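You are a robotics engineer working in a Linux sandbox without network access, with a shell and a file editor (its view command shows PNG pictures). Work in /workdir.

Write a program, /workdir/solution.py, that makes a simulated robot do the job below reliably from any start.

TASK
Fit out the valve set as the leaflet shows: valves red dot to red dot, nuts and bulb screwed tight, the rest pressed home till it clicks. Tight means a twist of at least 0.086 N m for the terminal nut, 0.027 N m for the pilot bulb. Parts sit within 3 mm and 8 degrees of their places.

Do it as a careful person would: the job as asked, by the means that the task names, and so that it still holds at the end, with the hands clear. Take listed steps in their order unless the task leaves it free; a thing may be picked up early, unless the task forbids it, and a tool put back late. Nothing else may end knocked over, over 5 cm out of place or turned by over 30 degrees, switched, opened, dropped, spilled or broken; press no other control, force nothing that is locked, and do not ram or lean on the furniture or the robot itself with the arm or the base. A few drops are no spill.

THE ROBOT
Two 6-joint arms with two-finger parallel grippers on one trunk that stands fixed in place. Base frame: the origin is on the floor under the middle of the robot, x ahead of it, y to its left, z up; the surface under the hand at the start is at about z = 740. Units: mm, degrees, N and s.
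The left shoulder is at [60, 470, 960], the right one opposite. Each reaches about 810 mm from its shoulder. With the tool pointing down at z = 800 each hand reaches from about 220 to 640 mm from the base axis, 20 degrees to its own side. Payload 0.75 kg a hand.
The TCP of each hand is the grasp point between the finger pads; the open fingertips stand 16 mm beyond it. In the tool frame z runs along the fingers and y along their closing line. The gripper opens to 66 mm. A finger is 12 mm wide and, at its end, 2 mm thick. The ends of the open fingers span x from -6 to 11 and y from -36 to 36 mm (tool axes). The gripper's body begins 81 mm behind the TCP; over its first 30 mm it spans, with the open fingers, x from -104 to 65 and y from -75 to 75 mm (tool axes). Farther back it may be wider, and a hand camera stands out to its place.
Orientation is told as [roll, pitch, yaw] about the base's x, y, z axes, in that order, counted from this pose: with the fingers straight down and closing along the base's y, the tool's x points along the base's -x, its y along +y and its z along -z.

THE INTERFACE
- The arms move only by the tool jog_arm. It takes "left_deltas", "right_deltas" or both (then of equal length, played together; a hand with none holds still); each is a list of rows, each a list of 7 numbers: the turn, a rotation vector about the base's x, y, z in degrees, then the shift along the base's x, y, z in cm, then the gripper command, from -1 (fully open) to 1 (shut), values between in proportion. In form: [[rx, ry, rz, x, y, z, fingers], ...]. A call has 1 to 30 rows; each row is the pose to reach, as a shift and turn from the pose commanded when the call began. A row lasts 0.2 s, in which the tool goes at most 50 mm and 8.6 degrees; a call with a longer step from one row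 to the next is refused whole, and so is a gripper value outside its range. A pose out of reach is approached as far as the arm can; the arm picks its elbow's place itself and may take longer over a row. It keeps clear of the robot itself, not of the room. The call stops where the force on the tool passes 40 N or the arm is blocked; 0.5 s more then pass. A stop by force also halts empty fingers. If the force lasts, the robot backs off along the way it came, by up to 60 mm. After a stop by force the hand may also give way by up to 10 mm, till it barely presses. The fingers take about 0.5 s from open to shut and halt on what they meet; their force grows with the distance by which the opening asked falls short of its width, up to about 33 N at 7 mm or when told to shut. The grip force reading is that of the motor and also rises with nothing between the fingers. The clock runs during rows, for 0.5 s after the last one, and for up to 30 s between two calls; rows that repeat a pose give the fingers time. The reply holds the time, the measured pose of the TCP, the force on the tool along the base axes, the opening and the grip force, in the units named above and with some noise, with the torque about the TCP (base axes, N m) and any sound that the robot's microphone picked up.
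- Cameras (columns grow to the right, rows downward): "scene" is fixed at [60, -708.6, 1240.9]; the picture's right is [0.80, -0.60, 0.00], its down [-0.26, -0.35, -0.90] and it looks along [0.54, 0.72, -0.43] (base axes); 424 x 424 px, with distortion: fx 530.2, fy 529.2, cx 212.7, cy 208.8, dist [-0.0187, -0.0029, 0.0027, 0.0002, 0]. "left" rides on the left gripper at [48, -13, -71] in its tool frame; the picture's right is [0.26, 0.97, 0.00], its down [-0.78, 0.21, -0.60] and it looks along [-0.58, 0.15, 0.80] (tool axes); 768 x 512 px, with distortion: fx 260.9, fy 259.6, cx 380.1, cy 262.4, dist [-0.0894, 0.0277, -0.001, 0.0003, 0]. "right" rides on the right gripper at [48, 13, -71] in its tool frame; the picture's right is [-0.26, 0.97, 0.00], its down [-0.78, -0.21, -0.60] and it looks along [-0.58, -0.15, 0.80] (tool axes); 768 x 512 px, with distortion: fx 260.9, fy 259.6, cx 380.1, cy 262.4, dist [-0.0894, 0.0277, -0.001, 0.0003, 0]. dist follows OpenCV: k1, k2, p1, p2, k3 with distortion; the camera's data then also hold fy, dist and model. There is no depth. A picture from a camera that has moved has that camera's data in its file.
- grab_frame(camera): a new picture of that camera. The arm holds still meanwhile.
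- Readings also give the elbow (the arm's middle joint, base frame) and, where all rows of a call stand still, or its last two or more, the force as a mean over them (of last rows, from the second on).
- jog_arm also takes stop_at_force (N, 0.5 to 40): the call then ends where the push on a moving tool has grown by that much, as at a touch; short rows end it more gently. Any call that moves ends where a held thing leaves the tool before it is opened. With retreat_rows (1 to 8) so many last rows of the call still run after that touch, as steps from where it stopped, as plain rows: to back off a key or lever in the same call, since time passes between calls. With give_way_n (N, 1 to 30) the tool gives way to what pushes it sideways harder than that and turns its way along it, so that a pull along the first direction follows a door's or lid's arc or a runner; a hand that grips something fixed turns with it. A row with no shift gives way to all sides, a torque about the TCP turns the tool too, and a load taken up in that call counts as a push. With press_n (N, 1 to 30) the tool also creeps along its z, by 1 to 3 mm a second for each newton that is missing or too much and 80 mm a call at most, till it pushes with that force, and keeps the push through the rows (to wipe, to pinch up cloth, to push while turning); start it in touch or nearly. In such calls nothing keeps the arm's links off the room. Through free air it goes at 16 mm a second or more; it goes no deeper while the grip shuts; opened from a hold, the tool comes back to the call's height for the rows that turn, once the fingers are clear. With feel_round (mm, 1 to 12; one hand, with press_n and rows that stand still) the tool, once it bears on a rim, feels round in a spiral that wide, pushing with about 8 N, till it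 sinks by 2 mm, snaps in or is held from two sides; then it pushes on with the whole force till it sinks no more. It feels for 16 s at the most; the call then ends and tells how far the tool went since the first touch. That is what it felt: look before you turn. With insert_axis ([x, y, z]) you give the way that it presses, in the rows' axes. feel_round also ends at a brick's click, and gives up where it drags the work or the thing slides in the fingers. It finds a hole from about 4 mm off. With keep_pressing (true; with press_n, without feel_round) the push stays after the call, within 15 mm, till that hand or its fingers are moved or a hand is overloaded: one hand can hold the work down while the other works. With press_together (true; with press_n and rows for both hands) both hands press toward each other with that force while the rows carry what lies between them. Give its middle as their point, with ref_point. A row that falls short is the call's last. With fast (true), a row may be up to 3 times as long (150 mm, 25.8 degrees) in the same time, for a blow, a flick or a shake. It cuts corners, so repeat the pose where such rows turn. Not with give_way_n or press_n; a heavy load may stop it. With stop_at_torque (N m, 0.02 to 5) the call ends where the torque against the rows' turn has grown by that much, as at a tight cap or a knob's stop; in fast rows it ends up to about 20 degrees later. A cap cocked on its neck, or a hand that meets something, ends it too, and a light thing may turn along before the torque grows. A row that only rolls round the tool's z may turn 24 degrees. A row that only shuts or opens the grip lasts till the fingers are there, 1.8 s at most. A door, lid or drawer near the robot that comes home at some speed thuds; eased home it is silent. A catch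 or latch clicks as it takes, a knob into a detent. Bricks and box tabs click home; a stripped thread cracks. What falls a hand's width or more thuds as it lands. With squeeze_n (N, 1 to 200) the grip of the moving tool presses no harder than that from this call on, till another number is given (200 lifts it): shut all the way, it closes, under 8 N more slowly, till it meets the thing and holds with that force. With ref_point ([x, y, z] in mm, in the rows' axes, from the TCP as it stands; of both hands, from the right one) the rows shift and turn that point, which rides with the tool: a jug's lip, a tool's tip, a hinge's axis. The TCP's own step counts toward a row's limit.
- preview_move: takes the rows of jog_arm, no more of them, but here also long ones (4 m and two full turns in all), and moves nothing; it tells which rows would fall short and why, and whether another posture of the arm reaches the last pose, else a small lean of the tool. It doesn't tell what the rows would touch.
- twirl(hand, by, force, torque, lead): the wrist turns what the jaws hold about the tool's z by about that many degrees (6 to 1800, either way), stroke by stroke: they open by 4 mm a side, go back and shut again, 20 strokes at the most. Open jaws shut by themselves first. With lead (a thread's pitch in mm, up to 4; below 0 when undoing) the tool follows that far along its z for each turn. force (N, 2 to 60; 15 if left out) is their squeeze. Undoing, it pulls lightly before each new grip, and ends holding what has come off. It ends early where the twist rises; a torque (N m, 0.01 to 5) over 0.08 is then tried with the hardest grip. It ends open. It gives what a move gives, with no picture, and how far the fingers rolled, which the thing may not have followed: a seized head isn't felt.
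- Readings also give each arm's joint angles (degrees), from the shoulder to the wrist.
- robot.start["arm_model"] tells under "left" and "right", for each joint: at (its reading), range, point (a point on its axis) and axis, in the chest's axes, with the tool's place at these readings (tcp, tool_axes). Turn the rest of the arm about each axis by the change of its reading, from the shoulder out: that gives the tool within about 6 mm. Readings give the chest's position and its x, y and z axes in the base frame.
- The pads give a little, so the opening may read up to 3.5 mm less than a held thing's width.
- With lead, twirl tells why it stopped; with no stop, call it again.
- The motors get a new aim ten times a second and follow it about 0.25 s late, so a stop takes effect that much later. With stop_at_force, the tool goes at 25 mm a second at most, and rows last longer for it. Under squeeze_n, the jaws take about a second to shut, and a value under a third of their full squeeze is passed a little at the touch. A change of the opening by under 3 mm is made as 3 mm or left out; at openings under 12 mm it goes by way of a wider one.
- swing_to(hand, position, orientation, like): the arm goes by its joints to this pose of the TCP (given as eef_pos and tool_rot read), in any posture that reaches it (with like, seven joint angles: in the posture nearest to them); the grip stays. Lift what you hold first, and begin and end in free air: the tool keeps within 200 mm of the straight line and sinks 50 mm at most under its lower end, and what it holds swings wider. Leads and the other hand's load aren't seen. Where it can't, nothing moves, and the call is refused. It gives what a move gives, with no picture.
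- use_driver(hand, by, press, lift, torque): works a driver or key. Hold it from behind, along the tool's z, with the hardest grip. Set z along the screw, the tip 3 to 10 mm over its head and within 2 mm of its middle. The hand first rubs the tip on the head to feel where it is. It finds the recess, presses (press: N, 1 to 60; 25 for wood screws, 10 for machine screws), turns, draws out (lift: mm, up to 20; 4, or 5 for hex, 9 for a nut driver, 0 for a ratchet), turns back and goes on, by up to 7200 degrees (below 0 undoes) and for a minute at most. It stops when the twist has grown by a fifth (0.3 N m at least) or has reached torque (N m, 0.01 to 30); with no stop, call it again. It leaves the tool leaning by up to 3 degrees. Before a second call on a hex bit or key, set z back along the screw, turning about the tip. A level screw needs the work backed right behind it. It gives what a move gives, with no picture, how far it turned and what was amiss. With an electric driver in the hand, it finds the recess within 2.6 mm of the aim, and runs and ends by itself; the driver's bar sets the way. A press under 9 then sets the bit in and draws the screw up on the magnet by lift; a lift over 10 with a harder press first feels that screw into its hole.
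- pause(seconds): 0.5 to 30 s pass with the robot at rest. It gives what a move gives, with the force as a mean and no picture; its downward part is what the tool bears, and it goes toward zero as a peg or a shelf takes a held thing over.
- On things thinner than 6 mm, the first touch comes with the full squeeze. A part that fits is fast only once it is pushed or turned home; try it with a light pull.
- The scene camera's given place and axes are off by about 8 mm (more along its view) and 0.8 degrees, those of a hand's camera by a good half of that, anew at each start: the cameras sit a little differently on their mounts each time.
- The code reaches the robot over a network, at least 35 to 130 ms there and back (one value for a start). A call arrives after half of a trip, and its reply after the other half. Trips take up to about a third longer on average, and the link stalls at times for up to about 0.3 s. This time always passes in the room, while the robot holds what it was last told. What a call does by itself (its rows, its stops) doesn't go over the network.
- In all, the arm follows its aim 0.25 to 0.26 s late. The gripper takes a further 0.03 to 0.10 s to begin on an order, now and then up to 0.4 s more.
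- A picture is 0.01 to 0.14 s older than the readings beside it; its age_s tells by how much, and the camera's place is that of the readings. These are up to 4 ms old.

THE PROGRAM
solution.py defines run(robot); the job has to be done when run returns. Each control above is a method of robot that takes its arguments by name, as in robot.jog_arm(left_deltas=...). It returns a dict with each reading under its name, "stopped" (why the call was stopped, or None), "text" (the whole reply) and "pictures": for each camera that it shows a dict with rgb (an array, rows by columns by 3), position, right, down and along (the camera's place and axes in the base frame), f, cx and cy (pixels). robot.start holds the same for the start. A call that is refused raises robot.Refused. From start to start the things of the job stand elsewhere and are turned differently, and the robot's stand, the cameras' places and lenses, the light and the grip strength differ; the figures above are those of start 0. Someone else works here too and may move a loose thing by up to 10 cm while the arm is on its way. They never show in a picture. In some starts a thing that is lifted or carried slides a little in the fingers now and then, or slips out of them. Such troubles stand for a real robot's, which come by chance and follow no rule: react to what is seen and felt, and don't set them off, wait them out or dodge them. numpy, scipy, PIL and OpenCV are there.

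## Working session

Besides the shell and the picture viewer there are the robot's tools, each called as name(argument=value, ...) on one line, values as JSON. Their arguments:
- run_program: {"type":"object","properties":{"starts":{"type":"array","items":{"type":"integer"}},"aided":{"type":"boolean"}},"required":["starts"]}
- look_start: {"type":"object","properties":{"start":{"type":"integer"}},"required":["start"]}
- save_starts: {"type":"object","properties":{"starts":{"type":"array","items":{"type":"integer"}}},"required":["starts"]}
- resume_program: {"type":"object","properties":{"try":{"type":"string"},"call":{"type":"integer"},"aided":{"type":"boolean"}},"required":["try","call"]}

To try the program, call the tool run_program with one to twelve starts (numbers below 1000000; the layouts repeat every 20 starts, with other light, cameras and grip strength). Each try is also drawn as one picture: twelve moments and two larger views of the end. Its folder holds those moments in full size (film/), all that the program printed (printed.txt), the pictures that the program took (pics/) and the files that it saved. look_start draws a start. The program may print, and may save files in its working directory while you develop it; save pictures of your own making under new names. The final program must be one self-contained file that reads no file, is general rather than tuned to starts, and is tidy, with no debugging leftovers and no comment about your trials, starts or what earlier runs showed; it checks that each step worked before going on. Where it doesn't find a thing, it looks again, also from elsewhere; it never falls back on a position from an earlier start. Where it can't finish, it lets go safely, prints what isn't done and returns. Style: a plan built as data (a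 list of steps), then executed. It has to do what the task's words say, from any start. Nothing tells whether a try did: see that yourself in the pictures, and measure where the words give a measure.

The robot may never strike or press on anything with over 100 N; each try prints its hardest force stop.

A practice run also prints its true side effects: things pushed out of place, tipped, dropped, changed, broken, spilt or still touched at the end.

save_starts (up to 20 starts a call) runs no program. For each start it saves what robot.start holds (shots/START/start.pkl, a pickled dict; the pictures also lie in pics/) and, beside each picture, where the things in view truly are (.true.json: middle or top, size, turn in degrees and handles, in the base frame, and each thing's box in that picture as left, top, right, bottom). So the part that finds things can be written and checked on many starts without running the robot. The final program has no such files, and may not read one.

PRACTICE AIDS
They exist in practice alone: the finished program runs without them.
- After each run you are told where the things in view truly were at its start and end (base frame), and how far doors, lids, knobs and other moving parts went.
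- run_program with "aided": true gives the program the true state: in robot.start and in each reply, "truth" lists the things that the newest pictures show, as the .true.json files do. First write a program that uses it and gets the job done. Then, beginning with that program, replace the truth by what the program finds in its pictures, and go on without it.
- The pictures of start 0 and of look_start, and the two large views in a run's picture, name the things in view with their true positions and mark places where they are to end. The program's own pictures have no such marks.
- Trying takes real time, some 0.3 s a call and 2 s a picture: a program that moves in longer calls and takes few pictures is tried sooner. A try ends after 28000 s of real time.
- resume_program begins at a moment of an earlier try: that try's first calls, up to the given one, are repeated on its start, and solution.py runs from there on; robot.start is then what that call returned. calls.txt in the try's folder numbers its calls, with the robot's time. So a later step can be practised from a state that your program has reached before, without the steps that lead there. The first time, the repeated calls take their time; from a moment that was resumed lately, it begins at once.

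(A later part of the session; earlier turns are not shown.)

```bash
cd /workdir; awk '/===== first valve/{p=1} p' runs/023_start409/log.txt | grep -v "glide" | cut -c1-210 | head -150
```

```text
  [908] ===== first valve
  [908] STATE [-142.12   74.17  -44.84] tilt [0. 0.] yaw -12.09
  [908] grasp left 0.88 20.00 0
909 swing r t1400.2 [335.1, -330.1, 994.1] F [3.5, 2.8, 0.3] T [0.07, 0.0, 0.07] w 51.2 0.1   
910 jog_a l1 t1401.0 [328.6, 331.2, 991.2] F [0.0, -1.4, -0.9] T [0.02, 0.01, 0.01] w 51.8 0.1   
911 swing l t1402.9 [618.7, 257.6, 860.2] F [-6.8, 1.9, 0.8] T [0.06, 0.1, 0.08] w 51.8 0.1   
  [912] track rack sup 0.90 n 88 [-0.06  0.16 -0.35  0.08 -0.03 -0.01]
  [912] part first valve sup 0.67 n 97 score 24.51 [-0.04  0.26 -0.02 -0.   -0.04 -0.04]
  [912] dot 0.58 0.58 0 0.08
  [912] part first valve sup 0.66 n 97 score 23.59 [ 0.01  0.01 -0.02 -0.01 -0.   -0.06]
913 jog_a l4 t1404.6 [620.4, 255.9, 838.4] F [1.6, -0.9, 1.7] T [0.07, 0.06, 0.03] w 51.8 0.1   
  [914] track rack sup 0.87 n 92 [-0.27 -0.37  0.04  0.02 -0.05  0.03]
  [914] part first valve sup 0.61 n 128 score 23.13 [-0.15 -0.24  0.2   0.15  0.07 -0.37]
  [914] dot 0.55 0.55 0 0.07
  [914] part first valve sup 0.61 n 129 score 23.60 [-0.03 -0.03  0.13  0.06 -0.01 -0.1 ]
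915 jog_a l4 t1406.3 [619.3, 256.4, 822.8] F [0.4, -0.2, 1.5] T [0.03, 0.07, 0.02] w 51.8 0.0   
916 jog_a l1 t1407.9 [619.4, 256.5, 822.1] F [-5.2, 2.3, 1.2] T [-0.08, -0.1, 0.06] w 38.4 32.9 {'squeeze_n': 200.0}  
  [916] closed 38.40
917 jog_a l4 t1409.4 [618.5, 257.2, 849.1] F [0.1, -0.3, -3.7] T [-0.03, -0.09, -0.02] w 38.4 32.9   
  [918] track rack sup 0.89 n 98 [-0.18  0.03 -0.38  0.05 -0.08 -0.02]
  [918] part first valve sup 0.64 n 138 score 25.84 [-0.36 -0.16  0.06 -0.17  0.16  0.45]
  [918] held 0 depth -0.03 change [ 0.05  0.19 -0.05 -0.21  0.23 -0.41]
919 swing l t1410.9 [546.8, 107.2, 893.6] F [0.1, -1.2, -3.1] T [-0.03, 0.0, -0.04] w 37.8 31.3   
  [920] track case sup 0.49 n 1016 [-1.09  1.33  0.88  0.06 -0.07  0.26]
  [920] part first valve sup 0.55 n 142 score 16.15 [ 3.37 -2.64  1.7  -1.44 -3.08 -0.99]
  [920] held 0 depth -1.96 change [-0.52 -0.58 -0.17  3.52 -0.3  -0.24]
921 jog_a l3 t1412.5 [551.2, 113.4, 886.3] F [1.1, 0.0, 1.2] T [0.04, 0.12, -0.07] w 37.8 31.4   
  [922] track case sup 0.46 n 951 [ 0.32 -1.17 -0.52  0.02  0.05 -0.06]
  [922] part first valve sup 0.62 n 139 score 24.36 [ 0.05 -0.1   0.01 -0.08  0.08 -0.85]
  [922] held 0 depth -1.97 change [-0.06 -0.14  0.02  0.26  0.06  0.81]
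923 jog_a l3 t1414.1 [551.6, 114.2, 882.6] F [1.2, -0.4, 1.5] T [0.05, 0.06, -0.06] w 37.8 31.7   
  [923] FOOT 17.50 [ 0.01  1.01 18.06] probe [0. 0.] drift [0. 0. 0.]
924 jog_a l3 t1415.4 [550.7, 113.1, 878.0] F [-2.3, 1.6, 1.3] T [0.03, 0.11, -0.04] w 37.8 31.6   
  [924] FOOT 14.00 [-1.2   0.08 13.44] probe [0. 0.] drift [0.   0.61 0.  ]
925 jog_a l3 t1416.6 [551.6, 112.1, 875.8] F [0.3, -0.8, 5.4] T [0.04, 0.15, 0.01] w 37.8 31.6   
  [925] FOOT 10.50 [-0.08 -1.23 11.25] probe [0. 0.] drift [-0.72  0.65  0.  ]
926 jog_a l3 t1417.9 [553.4, 111.5, 875.7] F [0.8, -1.6, 7.3] T [0.09, 0.16, 0.08] w 37.8 32.0   
  [926] FOOT 7.00 [ 2.18 -2.28 11.18] probe [0. 0.] drift [-0.72  0.65  0.  ]
  [926] missed [ 2.18 -2.28 11.18]
927 jog_a l3 t1419.1 [552.5, 113.1, 886.3] F [5.4, -4.0, -1.5] T [0.06, 0.07, 0.06] w 37.8 31.1   
928 jog_a l3 t1420.4 [552.2, 113.6, 881.5] F [0.4, -0.8, 0.8] T [0.03, 0.11, 0.08] w 37.8 31.4   
  [928] FOOT 17.50 [ 0.41  0.3  16.93] probe [0.  0.5] drift [-0.72  0.65  0.  ]
929 jog_a l3 t1421.7 [551.7, 113.9, 877.5] F [0.4, -0.6, 1.7] T [0.01, 0.08, -0.01] w 37.8 31.7   
  [929] FOOT 14.00 [-0.06  0.5  12.93] probe [0.  0.5] drift [-0.47  0.53  0.  ]
930 jog_a l3 t1422.9 [552.7, 112.5, 875.9] F [-0.3, 1.2, 2.3] T [0.1, 0.09, -0.05] w 37.8 31.0   
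  [930] FOOT 10.50 [ 1.11 -1.17 11.33] probe [0.  0.5] drift [-0.5   0.53  0.  ]
931 jog_a l3 t1424.2 [552.9, 112.1, 875.5] F [1.8, -0.9, 7.8] T [0.14, 0.12, -0.02] w 37.8 31.0   
  [931] FOOT 7.00 [ 1.78 -1.43 10.99] probe [0.  0.5] drift [-0.5   0.53  0.  ]
  [931] missed [ 1.78 -1.43 10.99]
932 jog_a l3 t1425.4 [550.8, 113.2, 883.6] F [-0.6, -0.2, -2.7] T [-0.1, -0.1, 0.0] w 37.8 30.9   
933 jog_a l3 t1426.7 [550.3, 113.2, 882.6] F [-5.4, 2.9, -0.6] T [-0.05, -0.04, 0.05] w 37.8 31.5   
  [933] FOOT 17.50 [-1.79  0.03 18.01] probe [-0.5  0.5] drift [-0.5   0.53  0.  ]
934 jog_a l3 t1427.9 [552.3, 113.6, 878.9] F [0.1, -1.2, 2.3] T [-0.01, 0.09, 0.03] w 37.8 31.7   
  [934] FOOT 14.00 [ 0.77  0.37 14.36] probe [-0.5  0.5] drift [-1.28  0.25  0.  ]
935 jog_a l3 t1429.2 [552.3, 113.6, 875.8] F [0.1, -0.7, 4.7] T [0.15, 0.11, -0.06] w 37.8 31.0   
  [935] FOOT 10.50 [ 0.51  0.22 11.22] probe [-0.5  0.5] drift [-0.52  0.17  0.  ]
936 jog_a l3 t1430.4 [554.1, 112.7, 875.8] F [3.1, -1.6, 8.0] T [0.15, 0.16, 0.0] w 37.8 31.7   
  [936] FOOT 7.00 [ 3.03 -1.19 11.27] probe [-0.5  0.5] drift [-0.52  0.17  0.  ]
  [936] missed [ 3.03 -1.19 11.27]
937 jog_a l3 t1431.7 [550.9, 115.1, 883.6] F [0.1, 1.5, -2.9] T [-0.04, -0.08, 0.04] w 37.8 30.6   
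  [938] track case sup 0.43 n 920 [-0.05 -0.18  0.05  0.   -0.   -0.  ]
  [938] track case sup 0.43 n 918 [-0.1  -0.18  0.06  0.    0.02  0.02]
  [938] part first valve sup 0.55 n 143 score 21.28 [-1.51 -2.56  0.58 -2.06  1.22  0.31]
  [938] held 0 depth -2.64 change [ 0.05  0.12 -0.07 -0.16  2.4  -0.13]
939 jog_a l3 t1433.4 [551.0, 114.6, 880.8] F [9.2, -6.3, -2.6] T [0.05, 0.09, -0.05] w 37.8 31.2   
  [939] FOOT 17.50 [-0.55  1.   16.45] probe [-0.5  0.5] drift [-0.52  0.17  0.  ]
940 jog_a l3 t1434.7 [550.8, 113.6, 878.5] F [2.9, -0.6, 1.3] T [0.07, 0.08, -0.05] w 37.8 30.5   
  [940] FOOT 14.00 [-0.22 -0.19 14.21] probe [-0.5  0.5] drift [-0.55  0.47  0.  ]
941 jog_a l3 t1436.0 [550.6, 114.2, 875.5] F [-4.5, 2.7, 3.9] T [-0.04, -0.02, 0.03] w 37.8 31.1   
  [941] FOOT 10.50 [-0.85 -0.05 11.13] probe [-0.5  0.5] drift [-0.38  0.06  0.  ]
942 jog_a l3 t1437.2 [551.4, 113.4, 875.2] F [-1.4, 0.9, 6.2] T [0.15, 0.17, 0.05] w 37.8 31.4   
  [942] FOOT 7.00 [ 0.18 -1.08 10.85] probe [-0.5  0.5] drift [-0.38  0.06  0.  ]
  [942] missed [ 0.18 -1.08 10.85]
943 jog_a l3 t1438.5 [550.5, 115.1, 883.4] F [1.1, -1.5, -3.2] T [-0.1, -0.03, 0.08] w 37.8 30.9   
944 jog_a l3 t1439.7 [551.4, 114.2, 883.4] F [4.2, -3.3, -0.1] T [0.01, 0.08, -0.05] w 37.8 31.1   
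  [944] FOOT 17.50 [ 0.23  0.35 19.08] probe [-0.5  0.5] drift [-0.38  0.06  0.  ]
945 jog_a l3 t1441.0 [549.8, 115.0, 877.2] F [-0.1, 1.2, 1.6] T [0.01, 0.05, -0.05] w 37.8 31.5   
  [945] FOOT 14.00 [-1.41  1.08 12.87] probe [-0.5  0.5] drift [ 0.06 -0.03  0.  ]
946 jog_a l3 t1442.2 [550.9, 114.2, 875.2] F [-7.2, 5.3, 1.5] T [-0.03, -0.06, -0.03] w 37.8 31.2   
  [946] FOOT 10.50 [-0.57  0.57 10.86] probe [-0.5  0.5] drift [-0.48  0.31  0.  ]
947 jog_a l3 t1443.5 [552.5, 113.0, 875.2] F [2.0, -0.1, 7.3] T [0.11, 0.08, -0.04] w 37.8 30.6   
  [947] FOOT 7.00 [ 1.72 -1.12 10.91] probe [-0.5  0.5] drift [-0.48  0.31  0.  ]
  [947] missed [ 1.72 -1.12 10.91]
948 jog_a l3 t1444.8 [549.7, 114.6, 883.6] F [0.8, -0.5, -3.4] T [-0.04, -0.06, 0.09] w 37.8 30.5   
949 jog_a l3 t1446.0 [551.0, 113.9, 883.4] F [-1.5, 1.4, 1.0] T [0.02, 0.1, 0.0] w 37.8 30.7   
  [949] FOOT 17.50 [-0.12  0.03 19.08] probe [-0.5  1. ] drift [-0.48  0.31  0.  ]
950 jog_a l3 t1447.2 [550.3, 115.3, 877.2] F [-1.0, 0.4, 0.3] T [-0.01, -0.09, 0.03] w 37.8 31.0   
  [950] FOOT 14.00 [-1.24  1.31 12.83] probe [-0.5  1. ] drift [-0.26 -0.27  0.  ]
951 jog_a l3 t1448.5 [552.0, 114.8, 876.2] F [-2.5, 1.2, 0.5] T [-0.01, 0.01, 0.0] w 37.8 30.7   
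  [951] FOOT 10.50 [ 1.    0.68 11.88] probe [-0.5  1. ] drift [-0.7  -0.08  0.  ]
952 jog_a l3 t1449.8 [552.6, 114.8, 875.0] F [-0.9, 1.9, 5.5] T [0.17, 0.13, 0.02] w 37.8 30.9   
  [952] FOOT 7.00 [ 1.72  0.49 10.7 ] probe [-0.5  1. ] drift [-0.7  -0.08  0.  ]
  [952] missed [ 1.72  0.49 10.7 ]
953 jog_a l3 t1451.0 [549.4, 112.9, 884.5] F [3.4, -2.3, -2.7] T [0.07, 0.02, 0.04] w 37.8 30.5   
  [954] track case sup 0.45 n 900 [-0.05  0.17  0.03 -0.04 -0.02  0.04]
  [954] track case sup 0.45 n 900 [-0.05  0.18  0.02 -0.03 -0.02  0.04]
  [954] part first valve sup 0.59 n 135 score 22.79 [-0.73 -1.6   0.24 -1.4   0.6   0.32]
  [954] held 0 depth -2.90 change [ 0.01  0.07 -0.04  0.04  1.53 -0.27]
955 jog_a l3 t1452.8 [549.6, 114.1, 880.4] F [8.0, -6.4, -1.6] T [0.07, 0.1, -0.09] w 37.8 30.9   
  [955] FOOT 17.50 [-2.17  0.05 16.25] probe [-1.   0.5] drift [-0.7  -0.08  0.  ]
956 jog_a l3 t1454.1 [551.1, 115.0, 876.4] F [-3.3, 0.9, 1.3] T [-0.03, -0.05, -0.07] w 37.8 30.4   
  [956] FOOT 14.00 [-0.56  0.95 12.26] probe [-1.   0.5] drift [-1.4  -0.35  0.  ]
957 jog_a l3 t1455.3 [550.9, 115.2, 874.9] F [-1.3, 1.5, 2.7] T [0.06, 0.11, -0.02] w 37.8 31.2   
  [957] FOOT 10.50 [-0.87  1.25 10.76] probe [-1.   0.5] drift [-1.13 -0.09  0.  ]
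958 jog_a l3 t1456.6 [552.5, 114.0, 874.7] F [1.1, -2.2, 7.0] T [0.12, 0.2, -0.01] w 37.8 31.1   
  [958] FOOT 7.00 [ 1.38 -0.52 10.6 ] probe [-1.   0.5] drift [-1.13 -0.09  0.  ]
  [958] missed [ 1.38 -0.52 10.6 ]
959 jog_a l3 t1457.9 [550.5, 114.8, 883.6] F [0.6, 0.1, -3.2] T [-0.06, -0.07, 0.08] w 37.8 31.5   
960 jog_a l3 t1459.1 [551.4, 114.0, 884.5] F [1.7, -1.0, -0.3] T [-0.01, -0.04, -0.07] w 37.8 30.9   
  [960] FOOT 17.50 [ 0.18 -0.24 20.41] probe [-1.5  0. ] drift [-1.13 -0.09  0.  ]
961 jog_a l3 t1460.4 [549.7, 114.2, 879.2] F [1.4, 0.2, 2.0] T [0.04, 0.07, -0.03] w 37.8 31.1   
  [961] FOOT 14.00 [-1.56 -0.13 15.11] probe [-1.5  0. ] drift [-0.13 -0.23  0.  ]
962 jog_a l3 t1461.6 [549.5, 114.4, 874.9] F [-3.5, 3.3, 1.6] T [-0.12, -0.1, -0.08] w 37.8 30.7   
  [962] FOOT 10.50 [-1.67  0.32 10.82] probe [-1.5  0. ] drift [-0.16 -0.31  0.  ]
963 jog_a l3 t1462.9 [549.9, 114.4, 874.9] F [-2.8, 1.4, 6.9] T [0.24, 0.12, -0.01] w 37.8 31.2   
  [963] FOOT 7.00 [-1.32  0.11 10.81] probe [-1.5  0. ] drift [-0.16 -0.31  0.  ]
  [963] missed [-1.32  0.11 10.81]
964 jog_a l3 t1464.2 [549.6, 116.7, 883.5] F [2.2, -2.0, -3.3] T [-0.05, -0.05, 0.02] w 37.8 30.6   
965 jog_a l3 t1465.4 [551.1, 116.7, 882.7] F [1.1, 0.4, 1.2] T [0.08, 0.09, -0.01] w 37.8 30.9   
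  [965] FOOT 17.50 [-0.02  2.74 18.62] probe [-1.  1.] drift [-0.16 -0.31  0.  ]
966 jog_a l3 t1466.7 [549.1, 114.5, 877.4] F [-0.4, 0.8, 1.8] T [0.11, 0.07, -0.03] w 37.8 30.9   
  [966] FOOT 14.00 [-2.46  0.45 13.28] probe [-1.  1.] drift [0.43 0.74 0.  ]
967 jog_a l3 t1468.0 [549.3, 114.2, 874.6] F [-1.1, 0.4, 3.5] T [0.03, 0.14, -0.06] w 37.8 30.5   
  [967] FOOT 10.50 [-2.32  0.01 10.47] probe [-1.  1.] drift [-0.45  0.41  0.  ]
968 jog_a l3 t1469.2 [550.8, 113.5, 874.7] F [0.2, -1.4, 5.3] T [0.15, 0.14, -0.01] w 37.8 30.7   
  [968] FOOT 7.00 [-0.38 -1.01 10.61] probe [-1.  1.] drift [-0.45  0.41  0.  ]
  [968] missed [-0.38 -1.01 10.61]
969 jog_a l3 t1470.5 [550.5, 117.0, 882.8] F [-0.4, -1.6, -3.4] T [-0.04, -0.09, 0.04] w 37.8 30.4   
  [970] track case sup 0.44 n 864 [ 0.1  -0.35  0.11 -0.05 -0.    0.01]
  [970] track case sup 0.44 n 865 [ 0.18 -0.23 -0.02 -0.04 -0.02  0.  ]
  [970] part first valve sup 0.56 n 135 score 21.38 [-0.61 -0.95 -0.01 -1.15  0.61  0.  ]
  [970] held 0 depth -2.71 change [-0.09  0.07 -0.05  0.04  1.3   0.06]
971 jog_a l3 t1472.5 [550.2, 115.8, 880.6] F [8.3, -5.1, -2.1] T [0.07, 0.06, -0.04] w 37.8 30.6   
  [971] FOOT 17.50 [-1.11  1.61 16.66] probe [-0.5  1.5] drift [-0.45  0.41  0.  ]
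972 jog_a l3 t1473.7 [550.3, 116.5, 876.1] F [-0.8, 1.7, 1.1] T [0.09, -0.01, -0.01] w 37.8 31.0   
  [972] FOOT 14.00 [-0.93  2.3  12.17] probe [-0.5  1.5] drift [-0.82  0.47  0.  ]
973 jog_a l3 t1475.0 [550.9, 115.3, 874.7] F [-6.4, 4.9, 2.1] T [0.06, 0.09, -0.05] w 37.8 30.3   
  [973] FOOT 10.50 [-0.04  1.26 10.82] probe [-0.5  1.5] drift [-1.08  0.95  0.  ]
974 jog_a l3 t1476.2 [552.5, 114.4, 874.4] F [0.1, -1.3, 6.3] T [0.13, 0.08, 0.07] w 37.8 30.8   
  [974] FOOT 7.00 [ 1.88 -0.26 10.52] probe [-0.5  1.5] drift [-1.08  0.95  0.  ]
  [974] missed [ 1.88 -0.26 10.52]
975 jog_a l3 t1477.5 [549.6, 115.7, 882.4] F [0.3, 0.4, -2.8] T [-0.01, -0.1, 0.04] w 37.8 30.3   
976 jog_a l3 t1478.7 [550.8, 115.2, 880.1] F [-4.4, 2.7, 0.8] T [0.02, 0.07, -0.03] w 37.8 30.0   
  [976] FOOT 17.50 [-0.15  1.01 16.2 ] probe [-1.   1.5] drift [-1.08  0.95  0.  ]
977 jog_a l3 t1480.0 [551.0, 115.6, 878.4] F [-0.1, 1.0, 1.7] T [0.0, 0.0, -0.05] w 37.8 30.0   
  [977] FOOT 14.00 [ 0.19  1.17 14.51] probe [-1.   1.5] drift [-0.57  0.66  0.  ]
978 jog_a l3 t1481.2 [550.1, 116.6, 874.3] F [0.3, 0.2, 2.9] T [0.06, 0.13, 0.0] w 37.8 30.4   
  [978] FOOT 10.50 [-0.78  2.22 10.42] probe [-1.   1.5] drift [0.14 0.46 0.  ]
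979 jog_a l3 t1482.5 [550.7, 115.1, 874.4] F [0.0, -0.2, 6.3] T [0.13, 0.11, 0.02] w 37.8 30.0   
  [979] FOOT 7.00 [ 0.04  0.37 10.53] probe [-1.   1.5] drift [0.14 0.46 0.  ]
```

```bash
cd /workdir; cat dev/odd.sh; dev/odd.sh runs/023_start* | cut -c1-200 | head -120
```

```text
#!/bin/bash
# the unusual lines of some runs
for r in "$@"; do echo "== $r: misses $(grep -c '\] missed' $r/log.txt) refused $(grep -c REFUSED $r/log.txt) creep $(grep -c creep $r/log.txt)"
grep -E "=====|TROUBLE|FOUND|held [12]|thud|crack|stopped in|not seen|\] push (34|42)|tight" $r/log.txt | sed -E 's/^[0-9]+ (jog_a|swing).*(heard: [a-z, ]+).*/<\2>/; s/^([0-9]+) (jog_a|swing).*(stopped[^(]*\([a-z ]*\): [^(;]{0,60}).*/\1 <\3>/; s/ +/ /g' | awk '/=====/{h=$3" "$4; next} {print "  " h ":" $0}' | grep -v "tight" | cut -c1-170; done
== runs/023_start400: misses 6 refused 3 creep 4
  left knob: [675] TROUBLE the right knob is not where it was
  left knob: [683] FOUND right knob 17.43 board [ 430.63 -263.62 748.13] tilt 0.72 moved 52.55
  left knob: [689] FOUND left knob 22.42 board [ 467.74 -245.16 748.1 ] tilt 0.56 moved 0.56
  green coil: [893] held 1 depth 0.94 change [-2.64 -0.37 3.86 0.85 -0.15 1.04]
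== runs/023_start401: misses 6 refused 2 creep 3
  yellow coil: [902] held 1 depth 0.13 change [ 5.71 0.22 3.45 -0.51 -0.11 0.09]
== runs/023_start402: misses 5 refused 2 creep 3
== runs/023_start403: misses 4 refused 1 creep 2
  third valve: [797] held 2 depth 1.29 change [-1.93 0.36 -1.08 -3.47 -1.84 3.85]
  blue valve: [885] held 1 depth -0.35 change [-0.37 -0.57 -2.59 2.96 -0.41 -0.55]
== runs/023_start406: misses 2 refused 0 creep 2
== runs/023_start408: misses 3 refused 1 creep 4
  left wheel: [651] held 1 depth 2.35 change [-1.14 -0.15 -2.92 -0.12 -1.7 0.01]
== runs/023_start409: misses 33 refused 1 creep 38
  pilot bulb: [69] held 1 depth 0.99 change [ 0.25 -0.1 -0.04 -0.78 12.78 0.06]
  pilot bulb: [85] held 1 depth 0.67 change [ -0.49 0.12 -1.22 0.79 -13.77 -0.2 ]
  left wheel: [607] held 1 depth -0.93 change [ 3.95 -0.12 4.92 0.07 2.34 -0.08]
  first valve: [1000] TROUBLE the first valve does not go in
  first valve: [1004] held 2 depth -4.86 change [-0.38 -0.35 -0.45 3.92 1.16 -0.29]
  first valve: [1041] FOUND first valve 20.93 rack [611.51 255.36 748.08] tilt 0.55 moved 4.60
  first valve: [1116] held 2 depth -4.26 change [-1.06 -0.52 -0.63 4.54 -0.37 -0.14]
  first valve: [1116] TROUBLE the first valve is not in its socket
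  first valve: [1147] TROUBLE the first valve is not in its socket
  first valve:1185 <stopped in row 3 (left hand): the force on the tool passed its limit at 42 N >
  first valve: [1187] TROUBLE the first valve does not click home
  first valve: [1191] TROUBLE the first valve does not stand as it did
  first valve: [1199] FOUND first valve 18.28 case [547.1 110.33 804.88] tilt 0.16 moved 6.94
== runs/023_start411: misses 6 refused 2 creep 1
  condenser : [739] held 1 depth 0.11 change [-0.95 0.12 2.77 -2.76 -0.26 -1.36]
== runs/023_start414: misses 10 refused 0 creep 0
== runs/023_start417: misses 2 refused 1 creep 28
== runs/023_start418: misses 6 refused 1 creep 6
  red coil: [754] held 1 depth 1.90 change [ 0.28 -0.06 6.56 -0.6 3.22 -0.06]
  first valve: [930] held 1 depth -0.55 change [-2.77 0.15 -8.38 -2.01 -5.03 1.43]
== runs/023_start419: misses 2 refused 0 creep 12
  second valve: [821] held 1 depth -0.42 change [-3.77 0.08 -8.54 -0.37 -7.05 0.64]
```

```bash
cd /workdir; awk '/===== first valve/{p=1} p' runs/023_start409/log.txt | grep -E "^\s+\[" | grep -v -E "glide|FOOT" | awk -F'[][]' '$2>=985' | cut -c1-170 | head -150
```

```text
  [986] track case sup 0.44 n 861 [-0.25 -0.14  0.21 -0.06  0.05 -0.01]
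  [986] track case sup 0.44 n 861 [-0.26 -0.15  0.21 -0.06  0.05 -0.01]
  [986] part first valve sup 0.55 n 130 score 20.18 [-0.54 -0.85  0.66 -0.09  0.31 -0.32]
  [986] held 0 depth -3.67 change [ 0.02 -0.03 -0.05 -0.07  0.21  0.4 ]
  [990] missed [-1.29 -0.11 10.39]
  [995] missed [-1.25  0.68 10.39]
  [1000] missed [ 3.27  0.   10.3 ]
  [1000] TROUBLE the first valve does not go in
  [1004] track rack sup 0.84 n 92 [-0.22 -0.18 -0.34 -0.   -0.04  0.06]
  [1004] part first valve sup 0.58 n 152 score 19.51 [ 2.79 -3.77  1.36 -2.82 -2.64 -1.36]
  [1004] held 2 depth -4.86 change [-0.38 -0.35 -0.45  3.92  1.16 -0.29]
  [1006] track rack sup 0.85 n 91 [-0.11 -0.07 -0.1   0.06 -0.02 -0.01]
  [1006] part first valve sup 0.58 n 154 score 24.26 [-0.   -0.12  0.01 -0.23  0.07 -0.14]
  [1006] held 0 depth -4.77 change [-0.08 -0.02 -0.02  0.11  0.22  0.13]
  [1011] missed [ 2.44 -0.41  8.73]
  [1017] missed [2.45 0.11 8.84]
  [1023] missed [2.37 0.01 8.52]
  [1025] track rack sup 0.85 n 91 [ 0.24  0.16 -0.12  0.03 -0.02 -0.01]
  [1025] part first valve sup 0.59 n 157 score 24.67 [-1.55 -2.44  0.25 -2.28  1.44  0.35]
  [1025] held 0 depth -5.00 change [-0.03  0.07 -0.05 -0.25  2.7   0.09]
  [1038] track case sup 0.60 n 144 [-0.6   2.12 -0.75  0.74  0.33  0.84]
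  [1038] creep
  [1038] track rack sup 0.90 n 171 [-0.52 -0.41 -0.29 -0.29  0.11 -0.13]
  [1038] track board sup 0.00 n 0 [0. 0. 0. 0. 0. 0.]
  [1038] match first valve sup 0.65 n 62 score 18.19 merit 21.28 [611.2  255.1  747.66] tilt 0.17
  [1038] match first valve sup 0.65 n 62 score 17.97 merit 21.03 [611.25 255.17 747.54] tilt 0.23
  [1038] match first valve sup 0.58 n 56 score 15.50 merit 17.96 [611.26 254.81 747.6 ] tilt 0.13
  [1038] match first valve sup 0.35 n 63 score 5.60 merit 4.45 [729.6  211.47 739.81] tilt 3.09
  [1038] match first valve sup 0.35 n 62 score 6.07 merit 4.70 [733.33 212.   739.42] tilt 1.54
  [1038] best [21.28 21.03 17.96]
  [1038] dot 0.37 0.38 4 0.10
  [1038] dot 0.37 0.38 4 0.10
  [1038] dot 0.09 0.38 256 0.10
  [1038] dot 0.05 0.06 260 0.05
  [1038] dot 0.05 0.06 260 0.05
  [1041] track case sup 0.56 n 132 [-0.26  0.85 -0.37  0.55  0.26  0.21]
  [1041] track rack sup 0.90 n 166 [-0.01  0.3  -0.27 -0.16  0.18 -0.01]
  [1041] track board sup 0.00 n 0 [0. 0. 0. 0. 0. 0.]
  [1041] match first valve sup 0.60 n 56 score 17.02 merit 20.00 [611.34 255.29 747.66] tilt 0.55
  [1041] match first valve sup 0.60 n 57 score 17.22 merit 20.25 [611.44 255.4  747.36] tilt 0.61
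  [1041] match first valve sup 0.60 n 57 score 17.28 merit 20.58 [611.51 255.36 747.18] tilt 0.55
  [1041] best [20.58 20.25 20.  ]
  [1041] dot 0.39 0.39 0 0.10
  [1041] dot 0.39 0.39 0 0.10
  [1041] dot 0.39 0.39 0 0.10
  [1041] FOUND first valve 20.93 rack [611.51 255.36 748.08] tilt 0.55 moved 4.60
  [1041] STATE [-142.5    70.81  -45.34] tilt [0.54 0.13] yaw -13.50
  [1041] grasp left 0.89 20.00 0
  [1044] track rack sup 0.90 n 94 [ 0.39  0.08 -0.22  0.07 -0.01 -0.02]
  [1044] part first valve sup 0.64 n 96 score 22.30 [ 0.8  -0.43 -0.05  0.07 -0.28 -0.44]
  [1044] dot 0.56 0.56 0 0.08
  [1044] part first valve sup 0.64 n 96 score 22.50 [ 0.07  0.01 -0.    0.02 -0.08  0.18]
  [1046] track rack sup 0.87 n 97 [-0.45  0.01 -0.15  0.06 -0.    0.1 ]
  [1046] part first valve sup 0.62 n 124 score 23.60 [-0.3   0.02  0.19  0.1  -0.02 -0.47]
  [1046] dot 0.56 0.56 0 0.07
  [1046] part first valve sup 0.61 n 126 score 23.58 [-0.01 -0.01  0.07  0.04 -0.01 -0.04]
  [1049] closed 38.10
  [1051] track rack sup 0.88 n 104 [-0.    0.23 -0.28  0.06 -0.03  0.07]
  [1051] part first valve sup 0.59 n 140 score 23.01 [-0.16 -1.28  1.01 -0.02 -0.52  0.85]
  [1051] held 0 depth -1.57 change [ 0.36  0.16 -0.01  0.15 -0.24 -0.96]
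  [1053] track case sup 0.49 n 1038 [ 0.01  0.29  1.76  0.17 -0.2  -0.67]
  [1053] creep
  [1053] creep
  [1053] part first valve sup 0.60 n 139 score 23.07 [ 0.01 -0.1   0.17  0.11 -0.05  0.02]
  [1053] held 0 depth -1.83 change [ 0.02 -0.04  0.   -0.02 -0.12 -0.02]
  [1055] track case sup 0.50 n 973 [-0.26 -1.08 -1.36 -0.02  0.22 -0.04]
  [1055] creep
  [1055] creep
  [1055] creep
  [1055] part first valve sup 0.61 n 137 score 23.75 [ 0.   -0.06  0.21  0.12 -0.03 -0.21]
  [1055] held 0 depth -2.10 change [-0.01 -0.04 -0.01  0.04 -0.12  0.21]
  [1059] missed [ 1.41  0.64 11.2 ]
  [1064] missed [ 2.23 -1.64 10.92]
  [1069] missed [ 1.34 -1.21 11.22]
  [1071] track case sup 0.48 n 965 [ 0.1   0.25 -0.16  0.03 -0.02  0.  ]
  [1071] part first valve sup 0.59 n 144 score 22.86 [-1.21 -1.92  0.21 -1.69  1.07 -0.01]
  [1071] held 0 depth -2.35 change [ 0.04  0.03 -0.01 -0.05  2.    0.05]
  [1075] missed [ 0.82 -2.36 11.03]
  [1080] missed [ 1.49 -0.28 10.8 ]
  [1085] missed [-0.75  0.23 10.78]
  [1087] track case sup 0.48 n 930 [ 0.02 -0.29 -0.2  -0.05 -0.01 -0.03]
  [1087] part first valve sup 0.57 n 143 score 22.23 [-0.22 -0.72  0.41 -0.37  0.07  0.09]
  [1087] held 0 depth -2.86 change [-0.01  0.02 -0.05  0.09  0.35 -0.12]
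  [1091] missed [ 1.65 -1.95 10.95]
  [1096] missed [ 2.04  0.89 10.9 ]
  [1101] missed [ 1.32 -1.13 10.81]
  [1103] track case sup 0.49 n 937 [ 0.09  0.16  0.08 -0.03 -0.01  0.03]
  [1103] part first valve sup 0.56 n 147 score 22.13 [-1.09 -1.92  0.24 -1.82  1.04 -0.05]
  [1103] held 0 depth -3.02 change [-0.09  0.02 -0.06  0.06  2.1   0.05]
  [1108] push 10 9.46 [ 0.16 -0.01] steer [0. 0.] [ 0.4 -0.1  8.6]
  [1109] push 14 9.83 [ 0.77 -0.39] steer [0. 0.] [-3.6  3.2 11.2]
  [1110] push 18 9.72 [ 0.56 -0.27] steer [-0.03  0.  ] [-2.9  3.2 14.8]
  [1111] push 22 9.73 [ 0.56 -0.17] steer [-0.03  0.  ] [ 0.6 -0.3 20.6]
  [1112] push 26 9.63 [ 0.56 -0.17] steer [-0.03  0.  ] [ 1.1 -1.  23.8]
  [1113] push 30 9.54 [0.48 0.14] steer [-0.03  0.  ] [ 0.  -0.6 26.9]
  [1114] pushed [0.48 0.87 9.24]
  [1116] track case sup 0.45 n 811 [ 0.06 -0.25 -0.06 -0.09 -0.1   0.05]
  [1116] track case sup 0.45 n 813 [ 0.04 -0.29 -0.05 -0.11 -0.09  0.04]
  [1116] part first valve sup 0.55 n 116 score 12.48 [ 4.37 -2.38  1.81 -1.84 -3.8  -1.71]
  [1116] held 2 depth -4.26 change [-1.06 -0.52 -0.63  4.54 -0.37 -0.14]
  [1116] STATE [ 3.61 -1.4  10.08] tilt [-3.31  1.98] yaw -1.72
  [1116] TROUBLE the first valve is not in its socket
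  [1120] track case sup 0.48 n 1014 [-0.09  0.58 -0.14  0.1   0.02  0.01]
  [1120] part first valve sup 0.59 n 147 score 23.94 [ 0.11 -0.52 -0.05 -0.37 -0.13  0.41]
  [1120] held 0 depth -4.33 change [ 0.12 -0.05  0.06  0.11  0.3  -0.47]
  [1122] track case sup 0.43 n 873 [ 0.04 -0.34  0.32 -0.07  0.01  0.11]
  [1122] track case sup 0.43 n 871 [-0.02 -0.25  0.32 -0.03  0.03  0.17]
  [1122] part first valve sup 0.55 n 136 score 20.29 [-0.14 -0.03  0.35  0.36  0.   -0.21]
  [1122] held 0 depth -4.84 change [ 0.02  0.01 -0.03 -0.09 -0.33  0.24]
  [1127] missed [ 3.18 -1.85  9.61]
  [1133] missed [ 1.82 -1.14  9.62]
  [1139] push 10 9.48 [ 0.76 -1.61] steer [0. 0.] [ 0.4 -0.8  7.3]
  [1140] push 14 9.49 [ 0.58 -1.63] steer [-0.03  0.46] [-2.   1.1 10. ]
  [1141] push 18 9.38 [ 0.48 -1.51] steer [-0.03  0.92] [-2.7  1.4 14.4]
  [1142] push 22 9.25 [-0.21 -0.96] steer [-0.03  1.33] [-2.2  0.5 18.6]
  [1143] push 26 9.07 [-0.2  -0.78] steer [-0.03  1.45] [ 2.7 -4.3 25.7]
  [1144] push 30 9.07 [-0.2  -0.68] steer [-0.03  1.49] [-0.6 -1.3 27.2]
  [1145] pushed [-1.21  0.1   8.34]
  [1147] track case sup 0.48 n 824 [ 0.09 -0.29  0.28 -0.15 -0.05  0.02]
  [1147] part first valve sup 0.61 n 105 score 20.47 [ 0.04 -0.48  0.95 -0.6   0.09 -0.35]
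  [1147] held 0 depth -5.30 change [-0.73  0.08 -0.38  0.36  0.54  0.28]
  [1147] STATE [-1.03 -2.57  9.52] tilt [0.72 0.97] yaw -0.36
  [1147] TROUBLE the first valve is not in its socket
  [1151] track case sup 0.46 n 991 [-0.08 -0.11 -1.22  0.01  0.05 -0.03]
  [1151] creep
  [1151] creep
  [1151] creep
  [1151] part first valve sup 0.59 n 150 score 24.26 [ 0.1  -0.45 -0.05 -0.34 -0.12  0.6 ]
  [1151] held 0 depth -5.36 change [ 0.1  -0.03  0.05  0.01  0.29 -0.64]
  [1153] track case sup 0.43 n 858 [ 0.01  0.1   0.63 -0.11 -0.09  0.01]
  [1153] track case sup 0.43 n 862 [ 0.16  0.79  0.44  0.09 -0.13  0.11]
  [1153] part first valve sup 0.54 n 131 score 19.68 [-0.05 -0.    0.15  0.14 -0.06  0.06]
  [1153] held 0 depth -5.56 change [ 0.02  0.06 -0.03 -0.04 -0.14 -0.06]
  [1158] push 10 9.28 [2.62 0.12] steer [0. 0.] [1.1 0.6 8.7]
  [1159] push 14 8.93 [1.02 0.66] steer [-0.96  0.  ] [-1.4  2.7 11.3]
  [1160] push 18 8.96 [0.91 0.71] steer [-1.12  0.  ] [ 0.5  0.9 14.4]
  [1161] push 22 8.85 [1.02 0.74] steer [-1.22 -0.01] [ 3.1 -1.8 20.9]
  [1162] push 26 8.85 [1.01 0.84] steer [-1.38 -0.02] [ 1.7 -0.3 22.9]
  [1163] push 30 8.85 [1.12 0.94] steer [-1.54 -0.09] [ 1.3  1.  26.5]
  [1164] pushed [1.12 1.03 8.76]
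  [1166] track case sup 0.45 n 766 [ 0.51 -0.16  0.56 -0.12 -0.15  0.03]
  [1166] track case sup 0.45 n 764 [ 0.54 -0.32  0.66 -0.15 -0.17 -0.01]
  [1166] part first valve sup 0.56 n 108 score 18.93 [ 0.23  0.66  0.3   0.47 -0.16 -0.1 ]
  [1166] held 0 depth -5.59 change [-0.32  0.06 -0.16 -0.06 -0.49  0.08]
  [1166] STATE [-0.97  1.39  9.24] tilt [ 0.14 -0.46] yaw 0.12
  [1174] track case sup 0.55 n 1423 [-0.11  0.18 -0.48  0.14  0.01 -0.11]
  [1174] part first valve sup 0.51 n 108 score 13.13 [-0.02 -1.6  -3.67  1.41 -0.79  0.02]
  [1174] landing [-3.01  1.82] [-1.   -0.17  5.56  1.87 -0.66  0.13]
  [1176] push 12 12.84 [-2.52  0.96] steer [0. 0.] [ 8.3 -5.9  1.1]
  [1177] push 18 12.45 [-0.37  0.13] steer [ 0.91 -0.13] [-5.2  2.9 14.1]
```

```bash
cd /workdir; python dev/ov.py runs/023_start409 918 920 922 938 970 1004 s=0.8 cols=2; ls runs/023_start409 | head -20; ls runs/023_start409/ov | sed -n '1,5p'; cat dev/ov.py
```

```text
calls.txt
film
film.png
log.txt
ov
pics
printed.txt
snaps.pkl
solution.py
step_blue valve.pkl
step_condenser.pkl
step_copper strap.pkl
step_first valve.pkl
step_green coil.pkl
step_left knob.pkl
step_left nut.pkl
step_left wheel.pkl
step_pilot bulb.pkl
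step_red coil.pkl
step_resistor.pkl
0002.jpg
0004.jpg
0006.jpg
0009.jpg
0011.jpg
import sys,cv2,numpy as np,glob,os
# ov.py run tag... [crop=x,y,w,h] [cols=n] [raw] ; crops in 768x512 px of the flipped picture
run=sys.argv[1]; tags=[a for a in sys.argv[2:] if '=' not in a]; o=dict(a.split('=') for a in sys.argv[2:] if '=' in a)
x,y,w,h=map(int,o.get('crop','234,130,300,300').split(',')); cols=int(o.get('cols',3)); sc=float(o.get('s',1.6)); ims=[]
calls=[l.split() for l in open('/workdir/runs/%s/calls.txt'%run) if l[0].isdigit()]
for t in tags:
    if t.endswith('r'):
        k=sum(1 for c in calls if c[-1]=='grab_frame' and int(c[0])<=int(t[:-1])); f=sorted((g for g in glob.glob('/workdir/runs/%s/pics/*.png'%run) if not os.path.basename(g).startswith('000')),key=lambda g:int(os.path.basename(g).split('_')[0]))[k-1]
        im=cv2.imread(f)[::-1,::-1]; im=(((im/255.)**.7)*255).astype('u1')[y:y+h,x:x+w]
    else: im=cv2.imread('/workdir/runs/%s/ov/%04d.jpg'%(run,int(t)))[2*y:2*(y+h),2*x:2*(x+w)]
    im=cv2.resize(im,(int(w*sc),int(h*sc)),interpolation=cv2.INTER_CUBIC if sc>=2 or t.endswith('r') else cv2.INTER_AREA); cv2.putText(im,t,(3,14),0,.5,(0,255,255)); ims.append(im)
while len(ims)%cols: ims.append(ims[0]*0)
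cv2.imwrite('/workdir/v.png',np.vstack([np.hstack(ims[k:k+cols]) for k in range(0,len(ims),cols)]))Traceback (most recent call last):
  File "/workdir/dev/ov.py", line 5, in <module>
    calls=[l.split() for l in open('/workdir/runs/%s/calls.txt'%run) if l[0].isdigit()]
                              ~~~~^^^^^^^^^^^^^^^^^^^^^^^^^^^^^^^^^^
FileNotFoundError: [Errno 2] No such file or directory: '/workdir/runs/runs/023_start409/calls.txt'
```

```bash
cd /workdir; python dev/ov.py 023_start409 918 920 922 938 1055 1116 s=1.8 cols=3 crop=234,130,300,300
```

```text
(no output)
```

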